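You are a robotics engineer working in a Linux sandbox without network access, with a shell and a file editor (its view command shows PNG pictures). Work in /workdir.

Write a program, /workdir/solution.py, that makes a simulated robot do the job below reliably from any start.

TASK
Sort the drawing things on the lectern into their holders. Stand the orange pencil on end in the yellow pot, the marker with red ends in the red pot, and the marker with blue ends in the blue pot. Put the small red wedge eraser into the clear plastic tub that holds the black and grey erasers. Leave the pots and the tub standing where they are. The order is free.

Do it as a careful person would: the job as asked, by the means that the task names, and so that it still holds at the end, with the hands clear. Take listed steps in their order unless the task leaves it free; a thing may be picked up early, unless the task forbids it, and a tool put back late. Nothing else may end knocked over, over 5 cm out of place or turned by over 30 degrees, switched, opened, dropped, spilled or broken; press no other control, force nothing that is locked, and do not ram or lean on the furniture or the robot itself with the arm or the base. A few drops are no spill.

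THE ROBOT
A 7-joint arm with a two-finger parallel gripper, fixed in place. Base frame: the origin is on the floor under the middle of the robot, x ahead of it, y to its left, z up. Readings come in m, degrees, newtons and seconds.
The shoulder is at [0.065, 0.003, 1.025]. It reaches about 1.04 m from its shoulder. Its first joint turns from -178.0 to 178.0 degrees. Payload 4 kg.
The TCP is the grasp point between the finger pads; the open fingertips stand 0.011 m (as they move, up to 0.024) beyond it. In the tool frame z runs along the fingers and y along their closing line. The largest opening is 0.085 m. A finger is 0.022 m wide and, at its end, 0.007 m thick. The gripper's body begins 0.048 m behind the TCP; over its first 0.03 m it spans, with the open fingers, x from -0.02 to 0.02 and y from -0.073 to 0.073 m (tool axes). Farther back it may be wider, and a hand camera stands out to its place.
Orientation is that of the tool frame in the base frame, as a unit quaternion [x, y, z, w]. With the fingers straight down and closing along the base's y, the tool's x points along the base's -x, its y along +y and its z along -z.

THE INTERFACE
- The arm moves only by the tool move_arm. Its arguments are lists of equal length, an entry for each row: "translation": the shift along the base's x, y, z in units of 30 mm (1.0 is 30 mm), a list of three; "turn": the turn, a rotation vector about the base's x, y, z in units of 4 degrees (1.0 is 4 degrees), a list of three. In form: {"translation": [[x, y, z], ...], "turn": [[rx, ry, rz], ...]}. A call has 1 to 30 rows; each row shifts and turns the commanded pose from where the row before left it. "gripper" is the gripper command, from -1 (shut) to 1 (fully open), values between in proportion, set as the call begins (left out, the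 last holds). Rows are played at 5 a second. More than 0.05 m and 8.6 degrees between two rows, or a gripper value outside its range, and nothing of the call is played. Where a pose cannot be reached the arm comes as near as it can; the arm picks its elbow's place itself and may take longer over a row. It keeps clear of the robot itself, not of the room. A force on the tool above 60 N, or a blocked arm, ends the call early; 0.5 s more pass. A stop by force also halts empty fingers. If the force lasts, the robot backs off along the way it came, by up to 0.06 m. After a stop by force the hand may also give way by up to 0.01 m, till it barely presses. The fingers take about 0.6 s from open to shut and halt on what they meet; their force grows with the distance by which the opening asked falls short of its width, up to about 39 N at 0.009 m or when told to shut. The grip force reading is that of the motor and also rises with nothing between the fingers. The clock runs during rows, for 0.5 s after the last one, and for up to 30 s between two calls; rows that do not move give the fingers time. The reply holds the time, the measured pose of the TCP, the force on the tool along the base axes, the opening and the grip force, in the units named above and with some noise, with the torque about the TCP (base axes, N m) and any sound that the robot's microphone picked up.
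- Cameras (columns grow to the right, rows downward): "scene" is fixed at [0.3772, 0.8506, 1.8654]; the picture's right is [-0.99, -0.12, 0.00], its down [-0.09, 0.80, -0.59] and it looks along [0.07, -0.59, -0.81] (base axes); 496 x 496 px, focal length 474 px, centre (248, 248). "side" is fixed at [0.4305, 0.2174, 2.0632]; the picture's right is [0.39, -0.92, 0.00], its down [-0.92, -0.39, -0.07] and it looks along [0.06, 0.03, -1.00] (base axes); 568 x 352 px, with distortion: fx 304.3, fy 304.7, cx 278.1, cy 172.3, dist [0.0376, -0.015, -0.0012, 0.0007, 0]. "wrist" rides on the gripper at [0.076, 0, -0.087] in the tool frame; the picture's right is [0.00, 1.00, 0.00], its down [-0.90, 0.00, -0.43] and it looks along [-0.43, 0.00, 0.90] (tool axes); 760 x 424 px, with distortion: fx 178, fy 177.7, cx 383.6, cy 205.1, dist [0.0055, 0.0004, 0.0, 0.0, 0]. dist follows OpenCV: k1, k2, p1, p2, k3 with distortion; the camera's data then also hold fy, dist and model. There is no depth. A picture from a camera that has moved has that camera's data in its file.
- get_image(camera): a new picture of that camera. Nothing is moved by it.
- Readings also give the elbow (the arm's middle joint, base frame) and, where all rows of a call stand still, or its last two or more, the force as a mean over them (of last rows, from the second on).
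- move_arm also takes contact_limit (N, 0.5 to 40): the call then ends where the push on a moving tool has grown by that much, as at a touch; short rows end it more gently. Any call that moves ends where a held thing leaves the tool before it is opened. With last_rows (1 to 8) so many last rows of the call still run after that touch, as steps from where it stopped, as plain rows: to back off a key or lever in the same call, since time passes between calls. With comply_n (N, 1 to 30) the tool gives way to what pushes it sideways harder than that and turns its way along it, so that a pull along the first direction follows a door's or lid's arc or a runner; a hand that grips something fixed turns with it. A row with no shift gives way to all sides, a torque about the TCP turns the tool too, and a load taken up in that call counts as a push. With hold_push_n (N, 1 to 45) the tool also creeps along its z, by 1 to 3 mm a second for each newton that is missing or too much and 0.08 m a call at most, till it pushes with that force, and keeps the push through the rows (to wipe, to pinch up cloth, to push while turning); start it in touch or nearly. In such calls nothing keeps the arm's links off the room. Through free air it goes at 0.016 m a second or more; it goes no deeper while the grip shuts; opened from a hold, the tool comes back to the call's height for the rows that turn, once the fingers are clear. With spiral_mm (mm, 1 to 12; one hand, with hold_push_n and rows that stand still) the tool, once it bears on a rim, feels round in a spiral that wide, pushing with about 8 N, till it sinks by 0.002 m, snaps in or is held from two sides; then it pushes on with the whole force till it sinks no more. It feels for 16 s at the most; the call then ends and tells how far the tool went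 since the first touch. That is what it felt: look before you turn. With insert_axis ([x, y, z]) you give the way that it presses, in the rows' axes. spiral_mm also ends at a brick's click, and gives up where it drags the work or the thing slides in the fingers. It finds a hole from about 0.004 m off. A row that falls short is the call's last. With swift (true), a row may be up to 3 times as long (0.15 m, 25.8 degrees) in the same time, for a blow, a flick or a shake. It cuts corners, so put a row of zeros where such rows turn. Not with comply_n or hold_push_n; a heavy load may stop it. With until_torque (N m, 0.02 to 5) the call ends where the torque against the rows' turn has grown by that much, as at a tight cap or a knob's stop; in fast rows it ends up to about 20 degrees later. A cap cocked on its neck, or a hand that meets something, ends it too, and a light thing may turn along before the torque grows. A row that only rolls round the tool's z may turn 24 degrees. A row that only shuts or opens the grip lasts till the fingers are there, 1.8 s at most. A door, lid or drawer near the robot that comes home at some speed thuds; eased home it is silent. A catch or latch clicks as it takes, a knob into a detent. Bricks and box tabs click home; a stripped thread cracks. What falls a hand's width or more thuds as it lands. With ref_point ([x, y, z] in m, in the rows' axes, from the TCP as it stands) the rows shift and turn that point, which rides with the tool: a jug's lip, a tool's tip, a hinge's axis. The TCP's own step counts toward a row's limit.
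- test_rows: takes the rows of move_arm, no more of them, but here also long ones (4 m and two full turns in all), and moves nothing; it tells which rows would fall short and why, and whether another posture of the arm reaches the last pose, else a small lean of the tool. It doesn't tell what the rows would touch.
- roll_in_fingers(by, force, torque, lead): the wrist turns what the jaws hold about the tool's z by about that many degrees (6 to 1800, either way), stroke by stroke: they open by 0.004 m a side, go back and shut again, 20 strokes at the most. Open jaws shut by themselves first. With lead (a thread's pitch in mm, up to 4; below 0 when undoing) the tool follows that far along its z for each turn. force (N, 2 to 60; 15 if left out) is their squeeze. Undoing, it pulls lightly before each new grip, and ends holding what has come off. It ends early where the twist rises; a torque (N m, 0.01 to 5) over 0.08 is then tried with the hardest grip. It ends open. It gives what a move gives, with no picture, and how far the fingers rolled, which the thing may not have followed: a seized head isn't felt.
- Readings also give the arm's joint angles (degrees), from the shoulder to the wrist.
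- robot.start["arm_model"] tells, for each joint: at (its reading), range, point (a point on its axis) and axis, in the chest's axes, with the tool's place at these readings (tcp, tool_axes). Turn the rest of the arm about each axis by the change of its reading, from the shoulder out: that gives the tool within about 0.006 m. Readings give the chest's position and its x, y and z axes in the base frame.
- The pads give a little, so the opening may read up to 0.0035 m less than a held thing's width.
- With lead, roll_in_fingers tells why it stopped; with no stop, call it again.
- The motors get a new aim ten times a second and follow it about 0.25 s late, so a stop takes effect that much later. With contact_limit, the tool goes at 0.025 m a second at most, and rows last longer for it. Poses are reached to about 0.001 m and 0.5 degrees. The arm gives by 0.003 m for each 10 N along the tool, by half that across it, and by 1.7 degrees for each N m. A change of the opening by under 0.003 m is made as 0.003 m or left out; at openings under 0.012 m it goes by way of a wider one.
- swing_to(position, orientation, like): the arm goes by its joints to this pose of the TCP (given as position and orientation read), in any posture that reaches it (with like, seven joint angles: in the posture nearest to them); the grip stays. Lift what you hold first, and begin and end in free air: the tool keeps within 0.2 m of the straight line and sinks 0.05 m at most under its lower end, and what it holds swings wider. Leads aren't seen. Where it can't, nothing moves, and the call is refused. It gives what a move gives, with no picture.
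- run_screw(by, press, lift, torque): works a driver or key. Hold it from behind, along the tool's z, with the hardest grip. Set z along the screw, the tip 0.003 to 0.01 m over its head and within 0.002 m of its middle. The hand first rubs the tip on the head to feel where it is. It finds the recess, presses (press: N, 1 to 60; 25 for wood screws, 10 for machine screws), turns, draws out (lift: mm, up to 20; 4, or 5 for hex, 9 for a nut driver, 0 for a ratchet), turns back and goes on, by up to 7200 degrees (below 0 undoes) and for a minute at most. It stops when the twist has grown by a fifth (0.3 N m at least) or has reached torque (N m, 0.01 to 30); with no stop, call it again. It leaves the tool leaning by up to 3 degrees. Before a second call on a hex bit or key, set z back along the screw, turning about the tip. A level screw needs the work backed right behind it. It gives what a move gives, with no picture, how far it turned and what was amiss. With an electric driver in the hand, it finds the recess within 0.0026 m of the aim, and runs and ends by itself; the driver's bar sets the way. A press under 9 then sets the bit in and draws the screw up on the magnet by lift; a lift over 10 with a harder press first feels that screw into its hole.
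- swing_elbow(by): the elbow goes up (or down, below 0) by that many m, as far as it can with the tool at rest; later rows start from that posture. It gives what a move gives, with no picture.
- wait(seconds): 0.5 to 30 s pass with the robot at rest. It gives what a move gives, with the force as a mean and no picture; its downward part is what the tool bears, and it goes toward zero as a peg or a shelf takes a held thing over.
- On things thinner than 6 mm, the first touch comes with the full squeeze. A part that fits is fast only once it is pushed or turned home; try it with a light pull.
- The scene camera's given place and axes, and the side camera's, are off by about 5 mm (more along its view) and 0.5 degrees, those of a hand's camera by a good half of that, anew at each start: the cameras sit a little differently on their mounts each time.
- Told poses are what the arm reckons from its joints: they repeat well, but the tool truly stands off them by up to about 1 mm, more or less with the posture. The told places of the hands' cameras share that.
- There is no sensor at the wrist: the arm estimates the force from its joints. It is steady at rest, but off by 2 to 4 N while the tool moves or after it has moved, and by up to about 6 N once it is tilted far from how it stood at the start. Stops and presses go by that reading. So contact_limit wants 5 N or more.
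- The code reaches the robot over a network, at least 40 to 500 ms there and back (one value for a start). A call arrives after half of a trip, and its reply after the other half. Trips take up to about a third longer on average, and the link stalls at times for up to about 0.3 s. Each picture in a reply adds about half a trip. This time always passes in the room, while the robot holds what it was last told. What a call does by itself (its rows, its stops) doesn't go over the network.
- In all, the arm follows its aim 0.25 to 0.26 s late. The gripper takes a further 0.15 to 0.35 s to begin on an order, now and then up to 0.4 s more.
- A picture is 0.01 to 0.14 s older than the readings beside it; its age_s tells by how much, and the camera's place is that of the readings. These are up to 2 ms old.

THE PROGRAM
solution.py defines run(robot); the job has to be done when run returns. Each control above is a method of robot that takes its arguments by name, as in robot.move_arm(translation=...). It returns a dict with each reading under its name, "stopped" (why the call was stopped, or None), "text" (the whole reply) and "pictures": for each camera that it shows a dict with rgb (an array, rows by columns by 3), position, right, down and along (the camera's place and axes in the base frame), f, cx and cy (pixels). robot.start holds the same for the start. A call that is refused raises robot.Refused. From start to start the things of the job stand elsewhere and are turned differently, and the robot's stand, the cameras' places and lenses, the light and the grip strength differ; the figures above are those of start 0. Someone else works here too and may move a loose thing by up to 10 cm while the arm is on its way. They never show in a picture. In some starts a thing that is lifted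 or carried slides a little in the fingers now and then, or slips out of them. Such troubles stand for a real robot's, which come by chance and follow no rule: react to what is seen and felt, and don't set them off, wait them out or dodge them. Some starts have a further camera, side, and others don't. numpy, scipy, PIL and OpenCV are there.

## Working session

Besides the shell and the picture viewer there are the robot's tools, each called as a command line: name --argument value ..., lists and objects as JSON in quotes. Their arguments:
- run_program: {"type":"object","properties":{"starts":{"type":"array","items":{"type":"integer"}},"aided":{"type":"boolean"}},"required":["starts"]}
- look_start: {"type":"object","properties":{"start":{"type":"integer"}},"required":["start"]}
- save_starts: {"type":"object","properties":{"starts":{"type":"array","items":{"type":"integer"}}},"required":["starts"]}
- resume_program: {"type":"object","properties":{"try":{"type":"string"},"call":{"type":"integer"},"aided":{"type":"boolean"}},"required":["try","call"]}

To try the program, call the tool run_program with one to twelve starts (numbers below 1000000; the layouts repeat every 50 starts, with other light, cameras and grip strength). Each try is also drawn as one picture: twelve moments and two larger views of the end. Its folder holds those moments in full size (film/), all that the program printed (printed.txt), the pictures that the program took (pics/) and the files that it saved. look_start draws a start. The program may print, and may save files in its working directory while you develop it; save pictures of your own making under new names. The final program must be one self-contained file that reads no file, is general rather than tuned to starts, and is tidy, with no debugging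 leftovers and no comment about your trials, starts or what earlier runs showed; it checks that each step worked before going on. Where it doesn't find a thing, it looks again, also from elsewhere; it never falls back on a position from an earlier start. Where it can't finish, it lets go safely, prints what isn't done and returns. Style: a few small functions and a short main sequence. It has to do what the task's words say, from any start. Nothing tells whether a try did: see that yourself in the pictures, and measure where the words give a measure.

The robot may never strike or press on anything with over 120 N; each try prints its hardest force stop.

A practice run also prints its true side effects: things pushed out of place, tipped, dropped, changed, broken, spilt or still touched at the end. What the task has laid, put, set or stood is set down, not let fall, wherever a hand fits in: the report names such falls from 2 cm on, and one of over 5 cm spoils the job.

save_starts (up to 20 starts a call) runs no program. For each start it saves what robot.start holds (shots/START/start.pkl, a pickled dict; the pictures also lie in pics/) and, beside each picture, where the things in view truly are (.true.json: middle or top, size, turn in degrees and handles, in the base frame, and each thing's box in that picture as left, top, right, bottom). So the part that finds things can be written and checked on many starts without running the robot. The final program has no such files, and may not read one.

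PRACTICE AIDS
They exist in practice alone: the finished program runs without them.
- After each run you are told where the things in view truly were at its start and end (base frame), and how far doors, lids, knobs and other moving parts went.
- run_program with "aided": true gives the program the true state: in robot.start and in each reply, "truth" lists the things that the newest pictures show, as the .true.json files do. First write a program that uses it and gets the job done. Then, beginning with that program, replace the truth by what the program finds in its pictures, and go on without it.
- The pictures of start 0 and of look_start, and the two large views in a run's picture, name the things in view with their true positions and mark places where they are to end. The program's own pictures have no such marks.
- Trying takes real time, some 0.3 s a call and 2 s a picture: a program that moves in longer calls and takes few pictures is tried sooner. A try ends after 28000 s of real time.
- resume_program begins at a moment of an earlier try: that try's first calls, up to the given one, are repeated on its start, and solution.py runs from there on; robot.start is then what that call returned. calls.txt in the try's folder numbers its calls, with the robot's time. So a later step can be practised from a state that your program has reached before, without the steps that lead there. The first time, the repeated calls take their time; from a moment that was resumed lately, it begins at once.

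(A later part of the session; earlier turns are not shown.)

run_program --starts '[649,1347,2213,3324,4408,5541,66616,777733,88802,990045]' --aided false

```text
start 649: the program ran to its end; ended at 238 s after 131 calls; force stops 0; side effects: none; picture: runs/028_start649/film.png
truly, at the start (base frame, m): drawing pencil middle [0.66, 0.031, 0.987], turned 90.0 degrees; brush pot middle [0.383, 0.09, 0.995], turned 61.0 degrees; sketch marker middle [0.363, 0.256, 0.952], turned -54.0 degrees; brush pot middle [0.5, 0.29, 0.995], turned -90.0 degrees; sketch marker middle [0.401, 0.728, 0.952], turned -15.0 degrees; brush pot middle [0.455, 0.636, 0.995], turned -168.0 degrees; wedge eraser middle [0.486, 0.084, 0.95], turned -156.0 degrees; plastic tub middle [0.66, 0.045, 0.979], turned -90.0 degrees; wedge eraser middle [0.62, 0.032, 0.954], turned -72.0 degrees; wedge eraser middle [0.636, 0.079, 0.954], turned -144.0 degrees; wedge eraser middle [0.66, 0.003, 0.954], turned 0.0 degrees; wedge eraser middle [0.684, 0.079, 0.954], turned 144.0 degrees; wedge eraser middle [0.7, 0.032, 0.954], turned 72.0 degrees
truly, at the end (base frame, m): drawing pencil middle [0.37, 0.099, 1.022], turned -29.0 degrees; brush pot middle [0.383, 0.09, 0.995], turned 61.0 degrees; sketch marker middle [0.5, 0.314, 1.021], turned -93.0 degrees; brush pot middle [0.5, 0.29, 0.995], turned -90.0 degrees; sketch marker middle [0.455, 0.659, 1.021], turned -91.0 degrees; brush pot middle [0.455, 0.636, 0.995], turned -168.0 degrees; wedge eraser middle [0.654, 0.043, 0.954], turned 150.0 degrees; plastic tub middle [0.66, 0.045, 0.979], turned -90.0 degrees; keyboard back key middle [0.688, 0.427, 0.964], slid to -0.0 (shut 0.0, open 0.002); keyboard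 next key middle [0.688, 0.372, 0.964], slid to -0.0 (shut 0.0, open 0.002); keyboard print key middle [0.713, 0.428, 0.964], slid to -0.0 (shut 0.0, open 0.002)
truly, parts that move: keyboard next key slides from 0 (shut) to 2 (open) mm: -0 at the start, -0 to -0 on the way, -0 at the end; keyboard back key slides from 0 (shut) to 2 (open) mm: -0 at the start, -0 to -0 on the way, -0 at the end; keyboard plot key slides from 0 (shut) to 2 (open) mm: -0 at the start, -0 to -0 on the way, -0 at the end; keyboard print key slides from 0 (shut) to 2 (open) mm: -0 at the start, -0 to -0 on the way, -0 at the end; keyboard tray slides from 0 (shut) to 300 (open) mm: 0 at the start, 0 to 0 on the way, 0 at the end; control panel camera button slides from 0 (shut) to 2 (open) mm: -0 at the start, -0 to -0 on the way, -0 at the end; control panel document button slides from 0 (shut) to 2 (open) mm: -0 at the start, -0 to -0 on the way, -0 at the end
All four things are in their holders.

start 1347: the program ran to its end; ended at 265 s after 145 calls; force stops 0; side effects: none; picture: runs/028_start1347/film.png
truly, at the start (base frame, m): drawing pencil middle [0.66, 0.081, 0.987], turned 90.0 degrees; brush pot middle [0.441, 0.166, 0.995], turned -42.0 degrees; sketch marker middle [0.341, 0.315, 0.952], turned -86.0 degrees; brush pot middle [0.48, 0.386, 0.995], turned -65.0 degrees; sketch marker middle [0.46, 0.696, 0.952], turned 139.0 degrees; brush pot middle [0.475, 0.561, 0.995], turned -170.0 degrees; wedge eraser middle [0.522, 0.08, 0.95], turned 145.0 degrees; plastic tub middle [0.66, 0.095, 0.979], turned -90.0 degrees; wedge eraser middle [0.62, 0.082, 0.954], turned -72.0 degrees; wedge eraser middle [0.636, 0.129, 0.954], turned -144.0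 degrees; wedge eraser middle [0.66, 0.053, 0.954], turned 0.0 degrees; wedge eraser middle [0.684, 0.129, 0.954], turned 144.0 degrees; wedge eraser middle [0.7, 0.082, 0.954], turned 72.0 degrees
truly, at the end (base frame, m): drawing pencil middle [0.424, 0.166, 1.022], turned -13.0 degrees; brush pot middle [0.441, 0.166, 0.995], turned -42.0 degrees; sketch marker middle [0.471, 0.405, 1.02], turned -67.0 degrees; brush pot middle [0.48, 0.386, 0.995], turned -65.0 degrees; sketch marker middle [0.493, 0.57, 1.02], turned 28.0 degrees; brush pot middle [0.475, 0.561, 0.995], turned -170.0 degrees; wedge eraser middle [0.664, 0.092, 0.954], turned -121.0 degrees; plastic tub middle [0.66, 0.095, 0.979], turned -90.0 degrees; wedge eraser middle [0.621, 0.082, 0.954], turned -72.0 degrees; wedge eraser middle [0.636, 0.128, 0.954], turned -144.0 degrees; wedge eraser middle [0.66, 0.053, 0.954], turned 0.0 degrees; wedge eraser middle [0.685, 0.129, 0.954], turned 144.0 degrees; wedge eraser middle [0.7, 0.082, 0.954], turned 72.0 degrees
truly, parts that move: keyboard next key slides from 0 (shut) to 2 (open) mm: -0 at the start, -0 to -0 on the way, -0 at the end; keyboard plot key slides from 0 (shut) to 2 (open) mm: -0 at the start, -0 to -0 on the way, -0 at the end; keyboard back key slides from 0 (shut) to 2 (open) mm: -0 at the start, -0 to -0 on the way, -0 at the end; keyboard print key slides from 0 (shut) to 2 (open) mm: -0 at the start, -0 to -0 on the way, -0 at the end; control panel camera button slides from 0 (shut) to 2 (open) mm: -0 at the start, -0 to -0 on the way, -0 at the end; control panel document button slides from 0 (shut) to 2 (open) mm: -0 at the start, -0 to -0 on the way, -0 at the end; control panel computer button slides from 0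 (shut) to 2 (open) mm: -0 at the start, -0 to -0 on the way, -0 at the end; monitor screen turns from -15 (shut) to 5 (open) degrees: 0.1 at the start, 0.1 to 0.1 on the way, 0.1 at the end
blue marker: the grip didn't hold
All four things are in their holders.

start 2213: the program ran to its end; ended at 219 s after 119 calls; force stops 0; side effects: none; picture: runs/028_start2213/film.png
truly, at the start (base frame, m): drawing pencil middle [0.71, 0.031, 0.987], turned 90.0 degrees; brush pot middle [0.483, 0.17, 0.995], turned 103.0 degrees; sketch marker middle [0.416, 0.324, 0.952], turned 98.0 degrees; brush pot middle [0.532, 0.325, 0.995], turned -137.0 degrees; sketch marker middle [0.506, 0.475, 0.952], turned 161.0 degrees; brush pot middle [0.548, 0.606, 0.995], turned 25.0 degrees; wedge eraser middle [0.559, 0.209, 0.95], turned -141.0 degrees; plastic tub middle [0.71, 0.045, 0.979], turned -90.0 degrees; wedge eraser middle [0.67, 0.032, 0.954], turned -72.0 degrees; wedge eraser middle [0.686, 0.078, 0.954], turned -144.0 degrees; wedge eraser middle [0.71, 0.003, 0.954], turned 0.0 degrees
truly, at the end (base frame, m): drawing pencil middle [0.491, 0.156, 1.022], turned 119.0 degrees; brush pot middle [0.483, 0.17, 0.995], turned 103.0 degrees; sketch marker middle [0.539, 0.323, 1.021], turned 150.0 degrees; brush pot middle [0.532, 0.325, 0.995], turned -137.0 degrees; sketch marker middle [0.554, 0.626, 1.021], turned 74.0 degrees; brush pot middle [0.548, 0.606, 0.995], turned 25.0 degrees; wedge eraser middle [0.71, 0.043, 0.954], turned -165.0 degrees; plastic tub middle [0.71, 0.045, 0.979], turned -90.0 degrees; keyboard back key middle [0.738, 0.427, 0.964], slid to -0.0 (shut 0.0, open 0.002); keyboard next key middle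 [0.738, 0.372, 0.964], slid to -0.0 (shut 0.0, open 0.002); keyboard print key middle [0.763, 0.428, 0.964], slid to -0.0 (shut 0.0, open 0.002); keyboard plot key middle [0.763, 0.373, 0.964], slid to -0.0 (shut 0.0, open 0.002)
truly, parts that move: keyboard next key slides from 0 (shut) to 2 (open) mm: -0 at the start, -0 to -0 on the way, -0 at the end; keyboard plot key slides from 0 (shut) to 2 (open) mm: -0 at the start, -0 to -0 on the way, -0 at the end; keyboard back key slides from 0 (shut) to 2 (open) mm: -0 at the start, -0 to -0 on the way, -0 at the end; keyboard print key slides from 0 (shut) to 2 (open) mm: -0 at the start, -0 to -0 on the way, -0 at the end; keyboard tray slides from 0 (shut) to 300 (open) mm: 0 at the start, 0 to 0 on the way, 0 at the end; control panel camera button slides from 0 (shut) to 2 (open) mm: -0 at the start, -0 to -0 on the way, -0 at the end; monitor screen turns from -15 (shut) to 5 (open) degrees: 0.1 at the start, 0.1 to 0.1 on the way, 0.1 at the end; control panel document button slides from 0 (shut) to 2 (open) mm: -0 at the start, -0 to -0 on the way, -0 at the end
All four things are in their holders.

start 3324: the program ran to its end; ended at 251 s after 129 calls; force stops 0; side effects: none; picture: runs/028_start3324/film.png
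truly, at the start (base frame, m): drawing pencil middle [0.71, 0.081, 0.987], turned 90.0 degrees; brush pot middle [0.454, 0.169, 0.995], turned 175.0 degrees; sketch marker middle [0.462, 0.311, 0.952], turned -111.0 degrees; brush pot middle [0.575, 0.358, 0.995], turned 29.0 degrees; sketch marker middle [0.588, 0.699, 0.952], turned 178.0 degrees; brush pot middle [0.563, 0.568, 0.995], turned 177.0 degrees; wedge eraser middle [0.547, 0.195, 0.95], turned 87.0 degrees; plastic tub middle [0.71, 0.095, 0.979], turned -90.0 degrees
truly, at the end (base frame, m): drawing pencil middle [0.437, 0.17, 1.022], turned -12.0 degrees; brush pot middle [0.454, 0.169, 0.995], turned 175.0 degrees; sketch marker middle [0.577, 0.359, 1.021], turned 150.0 degrees; brush pot middle [0.575, 0.358, 0.995], turned 29.0 degrees; sketch marker middle [0.571, 0.588, 1.02], turned 73.0 degrees; brush pot middle [0.563, 0.568, 0.995], turned 178.0 degrees; wedge eraser middle [0.709, 0.103, 0.954], turned -16.0 degrees; plastic tub middle [0.711, 0.095, 0.979], turned -90.0 degrees; keyboard next key middle [0.739, 0.422, 0.964], slid to -0.0 (shut 0.0, open 0.002); keyboard back key middle [0.738, 0.477, 0.964], slid to -0.0 (shut 0.0, open 0.002); keyboard plot key middle [0.763, 0.423, 0.964], slid to -0.0 (shut 0.0, open 0.002); keyboard print key middle [0.763, 0.478, 0.964], slid to -0.0 (shut 0.0, open 0.002)
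truly, parts that move: keyboard next key slides from 0 (shut) to 2 (open) mm: -0 at the start, -0 to -0 on the way, -0 at the end; keyboard plot key slides from 0 (shut) to 2 (open) mm: -0 at the start, -0 to -0 on the way, -0 at the end; keyboard back key slides from 0 (shut) to 2 (open) mm: -0 at the start, -0 to -0 on the way, -0 at the end; keyboard print key slides from 0 (shut) to 2 (open) mm: -0 at the start, -0 to -0 on the way, -0 at the end; control panel camera button slides from 0 (shut) to 2 (open) mm: -0 at the start, -0 to -0 on the way, -0 at the end; control panel document button slides from 0 (shut) to 2 (open) mm: -0 at the start, -0 to -0 on the way, -0 at the end; control panel computer button slides from 0 (shut) to 2 (open) mm: -0 at the start, -0 to -0 on the way, -0 at the end; monitor screen turns from -15 (shut) to 5 (open) degrees: 0.1 at the start, 0.1 to 0.1 on the way, 0.1 at the end
All four things are in their holders.

start 4408: the program ran to its end; ended at 275 s after 131 calls; force stops 0; side effects: none; picture: runs/028_start4408/film.png
truly, at the start (base frame, m): drawing pencil middle [0.66, 0.081, 0.987], turned 90.0 degrees; brush pot middle [0.444, 0.06, 0.995], turned -65.0 degrees; sketch marker middle [0.352, 0.3, 0.952], turned 40.0 degrees; brush pot middle [0.547, 0.396, 0.995], turned -54.0 degrees; sketch marker middle [0.458, 0.712, 0.952], turned -87.0 degrees; brush pot middle [0.565, 0.615, 0.995], turned -25.0 degrees; wedge eraser middle [0.496, 0.142, 0.95], turned 14.0 degrees; plastic tub middle [0.66, 0.095, 0.979], turned -90.0 degrees
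truly, at the end (base frame, m): drawing pencil middle [0.453, 0.045, 1.022], turned 107.0 degrees; brush pot middle [0.444, 0.06, 0.995], turned -65.0 degrees; sketch marker middle [0.547, 0.417, 1.02], turned -89.0 degrees; brush pot middle [0.547, 0.396, 0.995], turned -54.0 degrees; sketch marker middle [0.583, 0.625, 1.021], turned 19.0 degrees; brush pot middle [0.565, 0.615, 0.995], turned -25.0 degrees; wedge eraser middle [0.656, 0.096, 0.954], turned 45.0 degrees; plastic tub middle [0.66, 0.095, 0.979], turned -90.0 degrees; keyboard back key middle [0.687, 0.477, 0.964], slid to -0.0 (shut 0.0, open 0.002); keyboard next key middle [0.688, 0.422, 0.964], slid to -0.0 (shut 0.0, open 0.002); keyboard print key middle [0.712, 0.478, 0.964], slid to -0.0 (shut 0.0, open 0.002); keyboard plot key middle [0.713, 0.423, 0.964], slid to -0.0 (shut 0.0, open 0.002); keyboard middle [0.725, 0.618, 0.955], turned -89.0 degrees
truly, parts that move: keyboard next key slides from 0 (shut) to 2 (open) mm: -0 at the start, -0 to -0 on the way, -0 at the end; keyboard plot key slides from 0 (shut) to 2 (open) mm: -0 at the start, -0 to -0 on the way, -0 at the end; keyboard back key slides from 0 (shut) to 2 (open) mm: -0 at the start, -0 to -0 on the way, -0 at the end; keyboard print key slides from 0 (shut) to 2 (open) mm: -0 at the start, -0 to -0 on the way, -0 at the end; control panel camera button slides from 0 (shut) to 2 (open) mm: -0 at the start, -0 to -0 on the way, -0 at the end; control panel document button slides from 0 (shut) to 2 (open) mm: -0 at the start, -0 to -0 on the way, -0 at the end; monitor screen turns from -15 (shut) to 5 (open) degrees: 0.1 at the start, 0.1 to 0.1 on the way, 0.1 at the end
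All four things are in their holders.

start 5541: the program ran to its end; ended at 259 s after 137 calls; force stops 0; side effects: none; picture: runs/028_start5541/film.png
truly, at the start (base frame, m): drawing pencil middle [0.56, -0.374, 0.987], turned 45.0 degrees; brush pot middle [0.387, -0.112, 0.995], turned -29.0 degrees; sketch marker middle [0.53, -0.007, 0.952], turned -135.0 degrees; brush pot middle [0.687, 0.011, 0.995], turned 131.0 degrees; sketch marker middle [0.874, 0.142, 0.952], turned 142.0 degrees; brush pot middle [0.829, 0.069, 0.995], turned 71.0 degrees; wedge eraser middle [0.586, -0.047, 0.95], turned 75.0 degrees; plastic tub middle [0.569, -0.364, 0.979], turned -135.0 degrees; wedge eraser middle [0.532, -0.345, 0.954], turned -117.0 degrees; wedge eraser middle [0.576, -0.323, 0.954], turned 171.0 degrees; wedge eraser middle [0.54, -0.393, 0.954], turned -45.0 degrees; wedge eraser middle [0.61, -0.358, 0.954], turned 99.0 degrees
truly, at the end (base frame, m): drawing pencil middle [0.392, -0.128, 1.022], turned 107.0 degrees; brush pot middle [0.387, -0.113, 0.995], turned -29.0 degrees; sketch marker middle [0.682, -0.009, 1.02], turned 72.0 degrees; brush pot middle [0.687, 0.011, 0.995], turned 131.0 degrees; sketch marker middle [0.846, 0.083, 1.02], turned 43.0 degrees; brush pot middle [0.829, 0.07, 0.995], turned 71.0 degrees; wedge eraser middle [0.567, -0.359, 0.954], turned 46.0 degrees; plastic tub middle [0.569, -0.364, 0.979], turned -135.0 degrees
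truly, parts that move: keyboard next key slides from 0 (shut) to 2 (open) mm: -0 at the start, -0 to -0 on the way, -0 at the end; keyboard plot key slides from 0 (shut) to 2 (open) mm: -0 at the start, -0 to -0 on the way, -0 at the end; keyboard back key slides from 0 (shut) to 2 (open) mm: -0 at the start, -0 to -0 on the way, -0 at the end; keyboard print key slides from 0 (shut) to 2 (open) mm: -0 at the start, -0 to -0 on the way, -0 at the end; keyboard tray slides from 0 (shut) to 300 (open) mm: 0 at the start, 0 to 0 on the way, 0 at the end; control panel camera button slides from 0 (shut) to 2 (open) mm: -0 at the start, -0 to -0 on the way, -0 at the end; control panel document button slides from 0 (shut) to 2 (open) mm: -0 at the start, -0 to -0 on the way, -0 at the end; monitor screen turns from -15 (shut) to 5 (open) degrees: 0.1 at the start, 0.1 to 0.1 on the way, 0.1 at the end
All four things are in their holders.

start 66616: the program ran to its end; ended at 215 s after 120 calls; force stops 0; side effects: none; picture: runs/028_start66616/film.png
truly, at the start (base frame, m): drawing pencil middle [0.66, 0.031, 0.987], turned 90.0 degrees; brush pot middle [0.383, 0.079, 0.995], turned 121.0 degrees; sketch marker middle [0.357, 0.347, 0.952], turned 99.0 degrees; brush pot middle [0.474, 0.278, 0.995], turned -156.0 degrees; sketch marker middle [0.351, 0.669, 0.952], turned -102.0 degrees; brush pot middle [0.478, 0.69, 0.995], turned 14.0 degrees; wedge eraser middle [0.56, 0.271, 0.95], turned 47.0 degrees; plastic tub middle [0.66, 0.045, 0.979], turned -90.0 degrees
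truly, at the end (base frame, m): drawing pencil middle [0.4, 0.074, 1.022], turned 150.0 degrees; brush pot middle [0.383, 0.079, 0.995], turned 121.0 degrees; sketch marker middle [0.469, 0.298, 1.02], turned 104.0 degrees; brush pot middle [0.474, 0.278, 0.995], turned -156.0 degrees; sketch marker middle [0.482, 0.711, 1.021], turned 80.0 degrees; brush pot middle [0.478, 0.69, 0.995], turned 14.0 degrees; wedge eraser middle [0.663, 0.048, 0.954], turned -26.0 degrees; plastic tub middle [0.66, 0.045, 0.979], turned -90.0 degrees; keyboard back key middle [0.688, 0.427, 0.964], slid to -0.0 (shut 0.0, open 0.002); keyboard next key middle [0.688, 0.372, 0.964], slid to -0.0 (shut 0.0, open 0.002); keyboard print key middle [0.713, 0.428, 0.964], slid to -0.0 (shut 0.0, open 0.002)
truly, parts that move: keyboard next key slides from 0 (shut) to 2 (open) mm: -0 at the start, -0 to -0 on the way, -0 at the end; keyboard back key slides from 0 (shut) to 2 (open) mm: -0 at the start, -0 to -0 on the way, -0 at the end; keyboard plot key slides from 0 (shut) to 2 (open) mm: -0 at the start, -0 to -0 on the way, -0 at the end; keyboard print key slides from 0 (shut) to 2 (open) mm: -0 at the start, -0 to -0 on the way, -0 at the end; control panel camera button slides from 0 (shut) to 2 (open) mm: -0 at the start, -0 to -0 on the way, -0 at the end; control panel document button slides from 0 (shut) to 2 (open) mm: -0 at the start, -0 to -0 on the way, -0 at the end; control panel computer button slides from 0 (shut) to 2 (open) mm: -0 at the start, -0 to -0 on the way, -0 at the end
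All four things are in their holders.

start 777733: the program ran to its end; ended at 234 s after 127 calls; force stops 0; side effects: none; picture: runs/028_start777733/film.png
truly, at the start (base frame, m): drawing pencil middle [0.71, 0.031, 0.987], turned 90.0 degrees; brush pot middle [0.512, 0.142, 0.995], turned -108.0 degrees; sketch marker middle [0.402, 0.266, 0.952], turned -128.0 degrees; brush pot middle [0.529, 0.333, 0.995], turned 97.0 degrees; sketch marker middle [0.484, 0.48, 0.952], turned 28.0 degrees; brush pot middle [0.554, 0.585, 0.995], turned -1.0 degrees; wedge eraser middle [0.487, 0.256, 0.95], turned 98.0 degrees; plastic tub middle [0.71, 0.045, 0.979], turned -90.0 degrees
truly, at the end (base frame, m): drawing pencil middle [0.517, 0.126, 1.022], turned 110.0 degrees; brush pot middle [0.512, 0.142, 0.995], turned -108.0 degrees; sketch marker middle [0.54, 0.334, 1.021], turned 164.0 degrees; brush pot middle [0.529, 0.333, 0.995], turned 97.0 degrees; sketch marker middle [0.56, 0.607, 1.021], turned -110.0 degrees; brush pot middle [0.554, 0.585, 0.995], turned -1.0 degrees; wedge eraser middle [0.705, 0.044, 0.954], turned 69.0 degrees; plastic tub middle [0.71, 0.045, 0.979], turned -90.0 degrees; keyboard back key middle [0.738, 0.427, 0.964], slid to -0.0 (shut 0.0, open 0.002); keyboard next key middle [0.738, 0.372, 0.964], slid to -0.0 (shut 0.0, open 0.002); keyboard print key middle [0.763, 0.428, 0.964], slid to -0.0 (shut 0.0, open 0.002); keyboard plot key middle [0.763, 0.373, 0.964], slid to -0.0 (shut 0.0, open 0.002); keyboard middle [0.775, 0.568, 0.955], turned -89.0 degrees
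truly, parts that move: keyboard next key slides from 0 (shut) to 2 (open) mm: -0 at the start, -0 to -0 on the way, -0 at the end; keyboard plot key slides from 0 (shut) to 2 (open) mm: -0 at the start, -0 to -0 on the way, -0 at the end; keyboard back key slides from 0 (shut) to 2 (open) mm: -0 at the start, -0 to -0 on the way, -0 at the end; keyboard print key slides from 0 (shut) to 2 (open) mm: -0 at the start, -0 to -0 on the way, -0 at the end; keyboard tray slides from 0 (shut) to 300 (open) mm: 0 at the start, 0 to 0 on the way, 0 at the end; monitor screen turns from -15 (shut) to 5 (open) degrees: 0.1 at the start, 0.1 to 0.1 on the way, 0.1 at the end; control panel camera button slides from 0 (shut) to 2 (open) mm: -0 at the start, -0 to -0 on the way, -0 at the end; control panel document button slides from 0 (shut) to 2 (open) mm: -0 at the start, -0 to -0 on the way, -0 at the end
All four things are in their holders.

start 88802: the program ran to its end; ended at 261 s after 138 calls; force stops 0; side effects: none; picture: runs/028_start88802/film.png
truly, at the start (base frame, m): drawing pencil middle [0.71, 0.031, 0.987], turned 90.0 degrees; brush pot middle [0.472, 0.091, 0.995], turned 170.0 degrees; sketch marker middle [0.413, 0.291, 0.952], turned -119.0 degrees; brush pot middle [0.521, 0.209, 0.995], turned -101.0 degrees; sketch marker middle [0.596, 0.657, 0.952], turned -19.0 degrees; brush pot middle [0.525, 0.561, 0.995], turned -21.0 degrees; wedge eraser middle [0.566, 0.321, 0.95], turned 134.0 degrees; plastic tub middle [0.71, 0.045, 0.979], turned -90.0 degrees; wedge eraser middle [0.67, 0.032, 0.954], turned -72.0 degrees
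truly, at the end (base frame, m): drawing pencil middle [0.479, 0.076, 1.022], turned 117.0 degrees; brush pot middle [0.472, 0.091, 0.995], turned 170.0 degrees; sketch marker middle [0.538, 0.198, 1.02], turned -43.0 degrees; brush pot middle [0.521, 0.209, 0.995], turned -101.0 degrees; sketch marker middle [0.543, 0.557, 1.019], turned 144.0 degrees; brush pot middle [0.525, 0.561, 0.995], turned -21.0 degrees; wedge eraser middle [0.709, 0.045, 0.954], turned 106.0 degrees; plastic tub middle [0.71, 0.045, 0.979], turned -90.0 degrees
truly, parts that move: keyboard next key slides from 0 (shut) to 2 (open) mm: -0 at the start, -0 to -0 on the way, -0 at the end; keyboard back key slides from 0 (shut) to 2 (open) mm: -0 at the start, -0 to -0 on the way, -0 at the end; keyboard plot key slides from 0 (shut) to 2 (open) mm: -0 at the start, -0 to -0 on the way, -0 at the end; keyboard print key slides from 0 (shut) to 2 (open) mm: -0 at the start, -0 to -0 on the way, -0 at the end; keyboard tray slides from 0 (shut) to 300 (open) mm: 0 at the start, 0 to 0 on the way, 0 at the end; control panel camera button slides from 0 (shut) to 2 (open) mm: -0 at the start, -0 to -0 on the way, -0 at the end; control panel document button slides from 0 (shut) to 2 (open) mm: -0 at the start, -0 to -0 on the way, -0 at the end; monitor screen turns from -15 (shut) to 5 (open) degrees: 0.1 at the start, 0.1 to 0.1 on the way, 0.1 at the end
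All four things are in their holders.

start 990045: the program ran to its end; ended at 239 s after 130 calls; force stops 0; side effects: none; picture: runs/028_start990045/film.png
truly, at the start (base frame, m): drawing pencil middle [0.66, 0.081, 0.987], turned 90.0 degrees; brush pot middle [0.409, 0.093, 0.995], turned 87.0 degrees; sketch marker middle [0.331, 0.313, 0.952], turned 76.0 degrees; brush pot middle [0.442, 0.302, 0.995], turned -1.0 degrees; sketch marker middle [0.421, 0.677, 0.952], turned -24.0 degrees; brush pot middle [0.546, 0.456, 0.995], turned -53.0 degrees; wedge eraser middle [0.507, 0.116, 0.95], turned -19.0 degrees; plastic tub middle [0.66, 0.095, 0.979], turned -90.0 degrees; wedge eraser middle [0.62, 0.082, 0.954], turned -72.0 degrees; wedge eraser middle [0.66, 0.053, 0.954], turned 0.0 degrees; wedge eraser middle [0.636, 0.129, 0.954], turned -144.0 degrees; wedge eraser middle [0.7, 0.082, 0.954], turned 72.0 degrees
truly, at the end (base frame, m): drawing pencil middle [0.394, 0.099, 1.021], turned -24.0 degrees; brush pot middle [0.409, 0.093, 0.995], turned 87.0 degrees; sketch marker middle [0.461, 0.292, 1.021], turned 148.0 degrees; brush pot middle [0.442, 0.302, 0.995], turned -1.0 degrees; sketch marker middle [0.552, 0.478, 1.021], turned -106.0 degrees; brush pot middle [0.546, 0.456, 0.995], turned -53.0 degrees; wedge eraser middle [0.659, 0.093, 0.954], turned -90.0 degrees; plastic tub middle [0.66, 0.095, 0.979], turned -90.0 degrees; keyboard next key middle [0.689, 0.422, 0.964], slid to -0.0 (shut 0.0, open 0.002); keyboard back key middle [0.688, 0.477, 0.964], slid to -0.0 (shut 0.0, open 0.002); keyboard plot key middle [0.713, 0.423, 0.964], slid to -0.0 (shut 0.0, open 0.002); keyboard print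 key middle [0.713, 0.478, 0.964], slid to -0.0 (shut 0.0, open 0.002); wedge eraser middle [0.636, 0.128, 0.955], turned -144.0 degrees; power adapter middle [0.75, 0.24, 0.961], turned -80.0 degrees; wedge eraser middle [0.621, 0.082, 0.954], turned -72.0 degrees; wedge eraser middle [0.685, 0.128, 0.954], turned 144.0 degrees
truly, parts that move: keyboard next key slides from 0 (shut) to 2 (open) mm: -0 at the start, -0 to -0 on the way, -0 at the end; keyboard back key slides from 0 (shut) to 2 (open) mm: -0 at the start, -0 to -0 on the way, -0 at the end; keyboard plot key slides from 0 (shut) to 2 (open) mm: -0 at the start, -0 to -0 on the way, -0 at the end; keyboard print key slides from 0 (shut) to 2 (open) mm: -0 at the start, -0 to -0 on the way, -0 at the end; control panel camera button slides from 0 (shut) to 2 (open) mm: -0 at the start, -0 to -0 on the way, -0 at the end; monitor screen turns from -15 (shut) to 5 (open) degrees: 0.1 at the start, 0.1 to 0.1 on the way, 0.1 at the end
All four things are in their holders.
```

```bash
cd /workdir && md5sum solution.py runs/028_start649/solution.py && cat runs/028_start*/printed.txt | sort | uniq -c
```

```text
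d11bcac585865f751d852f4440190e8a  solution.py
d11bcac585865f751d852f4440190e8a  runs/028_start649/solution.py
     10 All four things are in their holders.
      1 blue marker: the grip didn't hold
```

View /workdir/runs/028_start649/film.png

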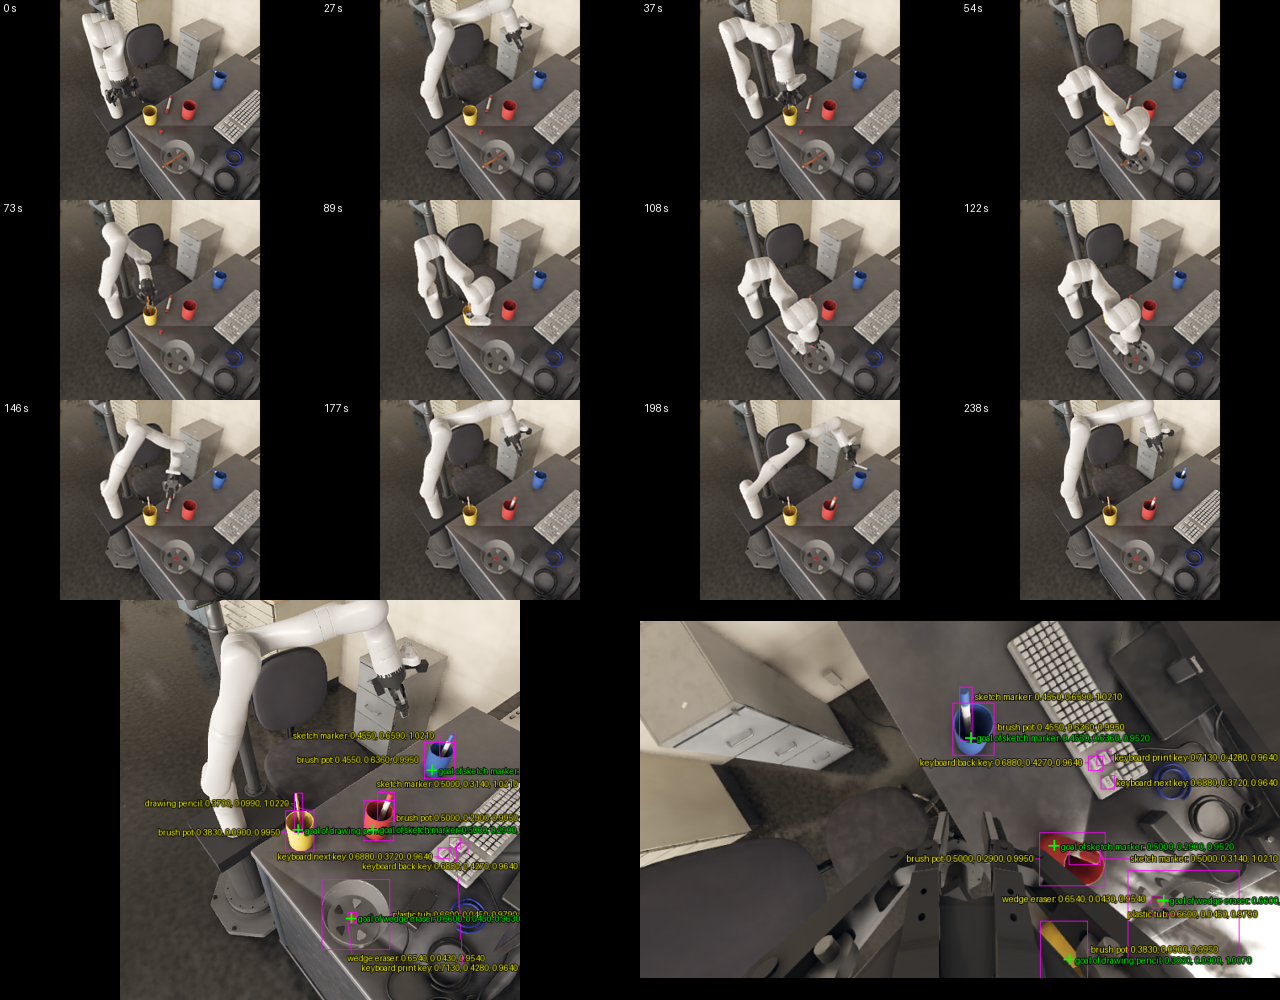

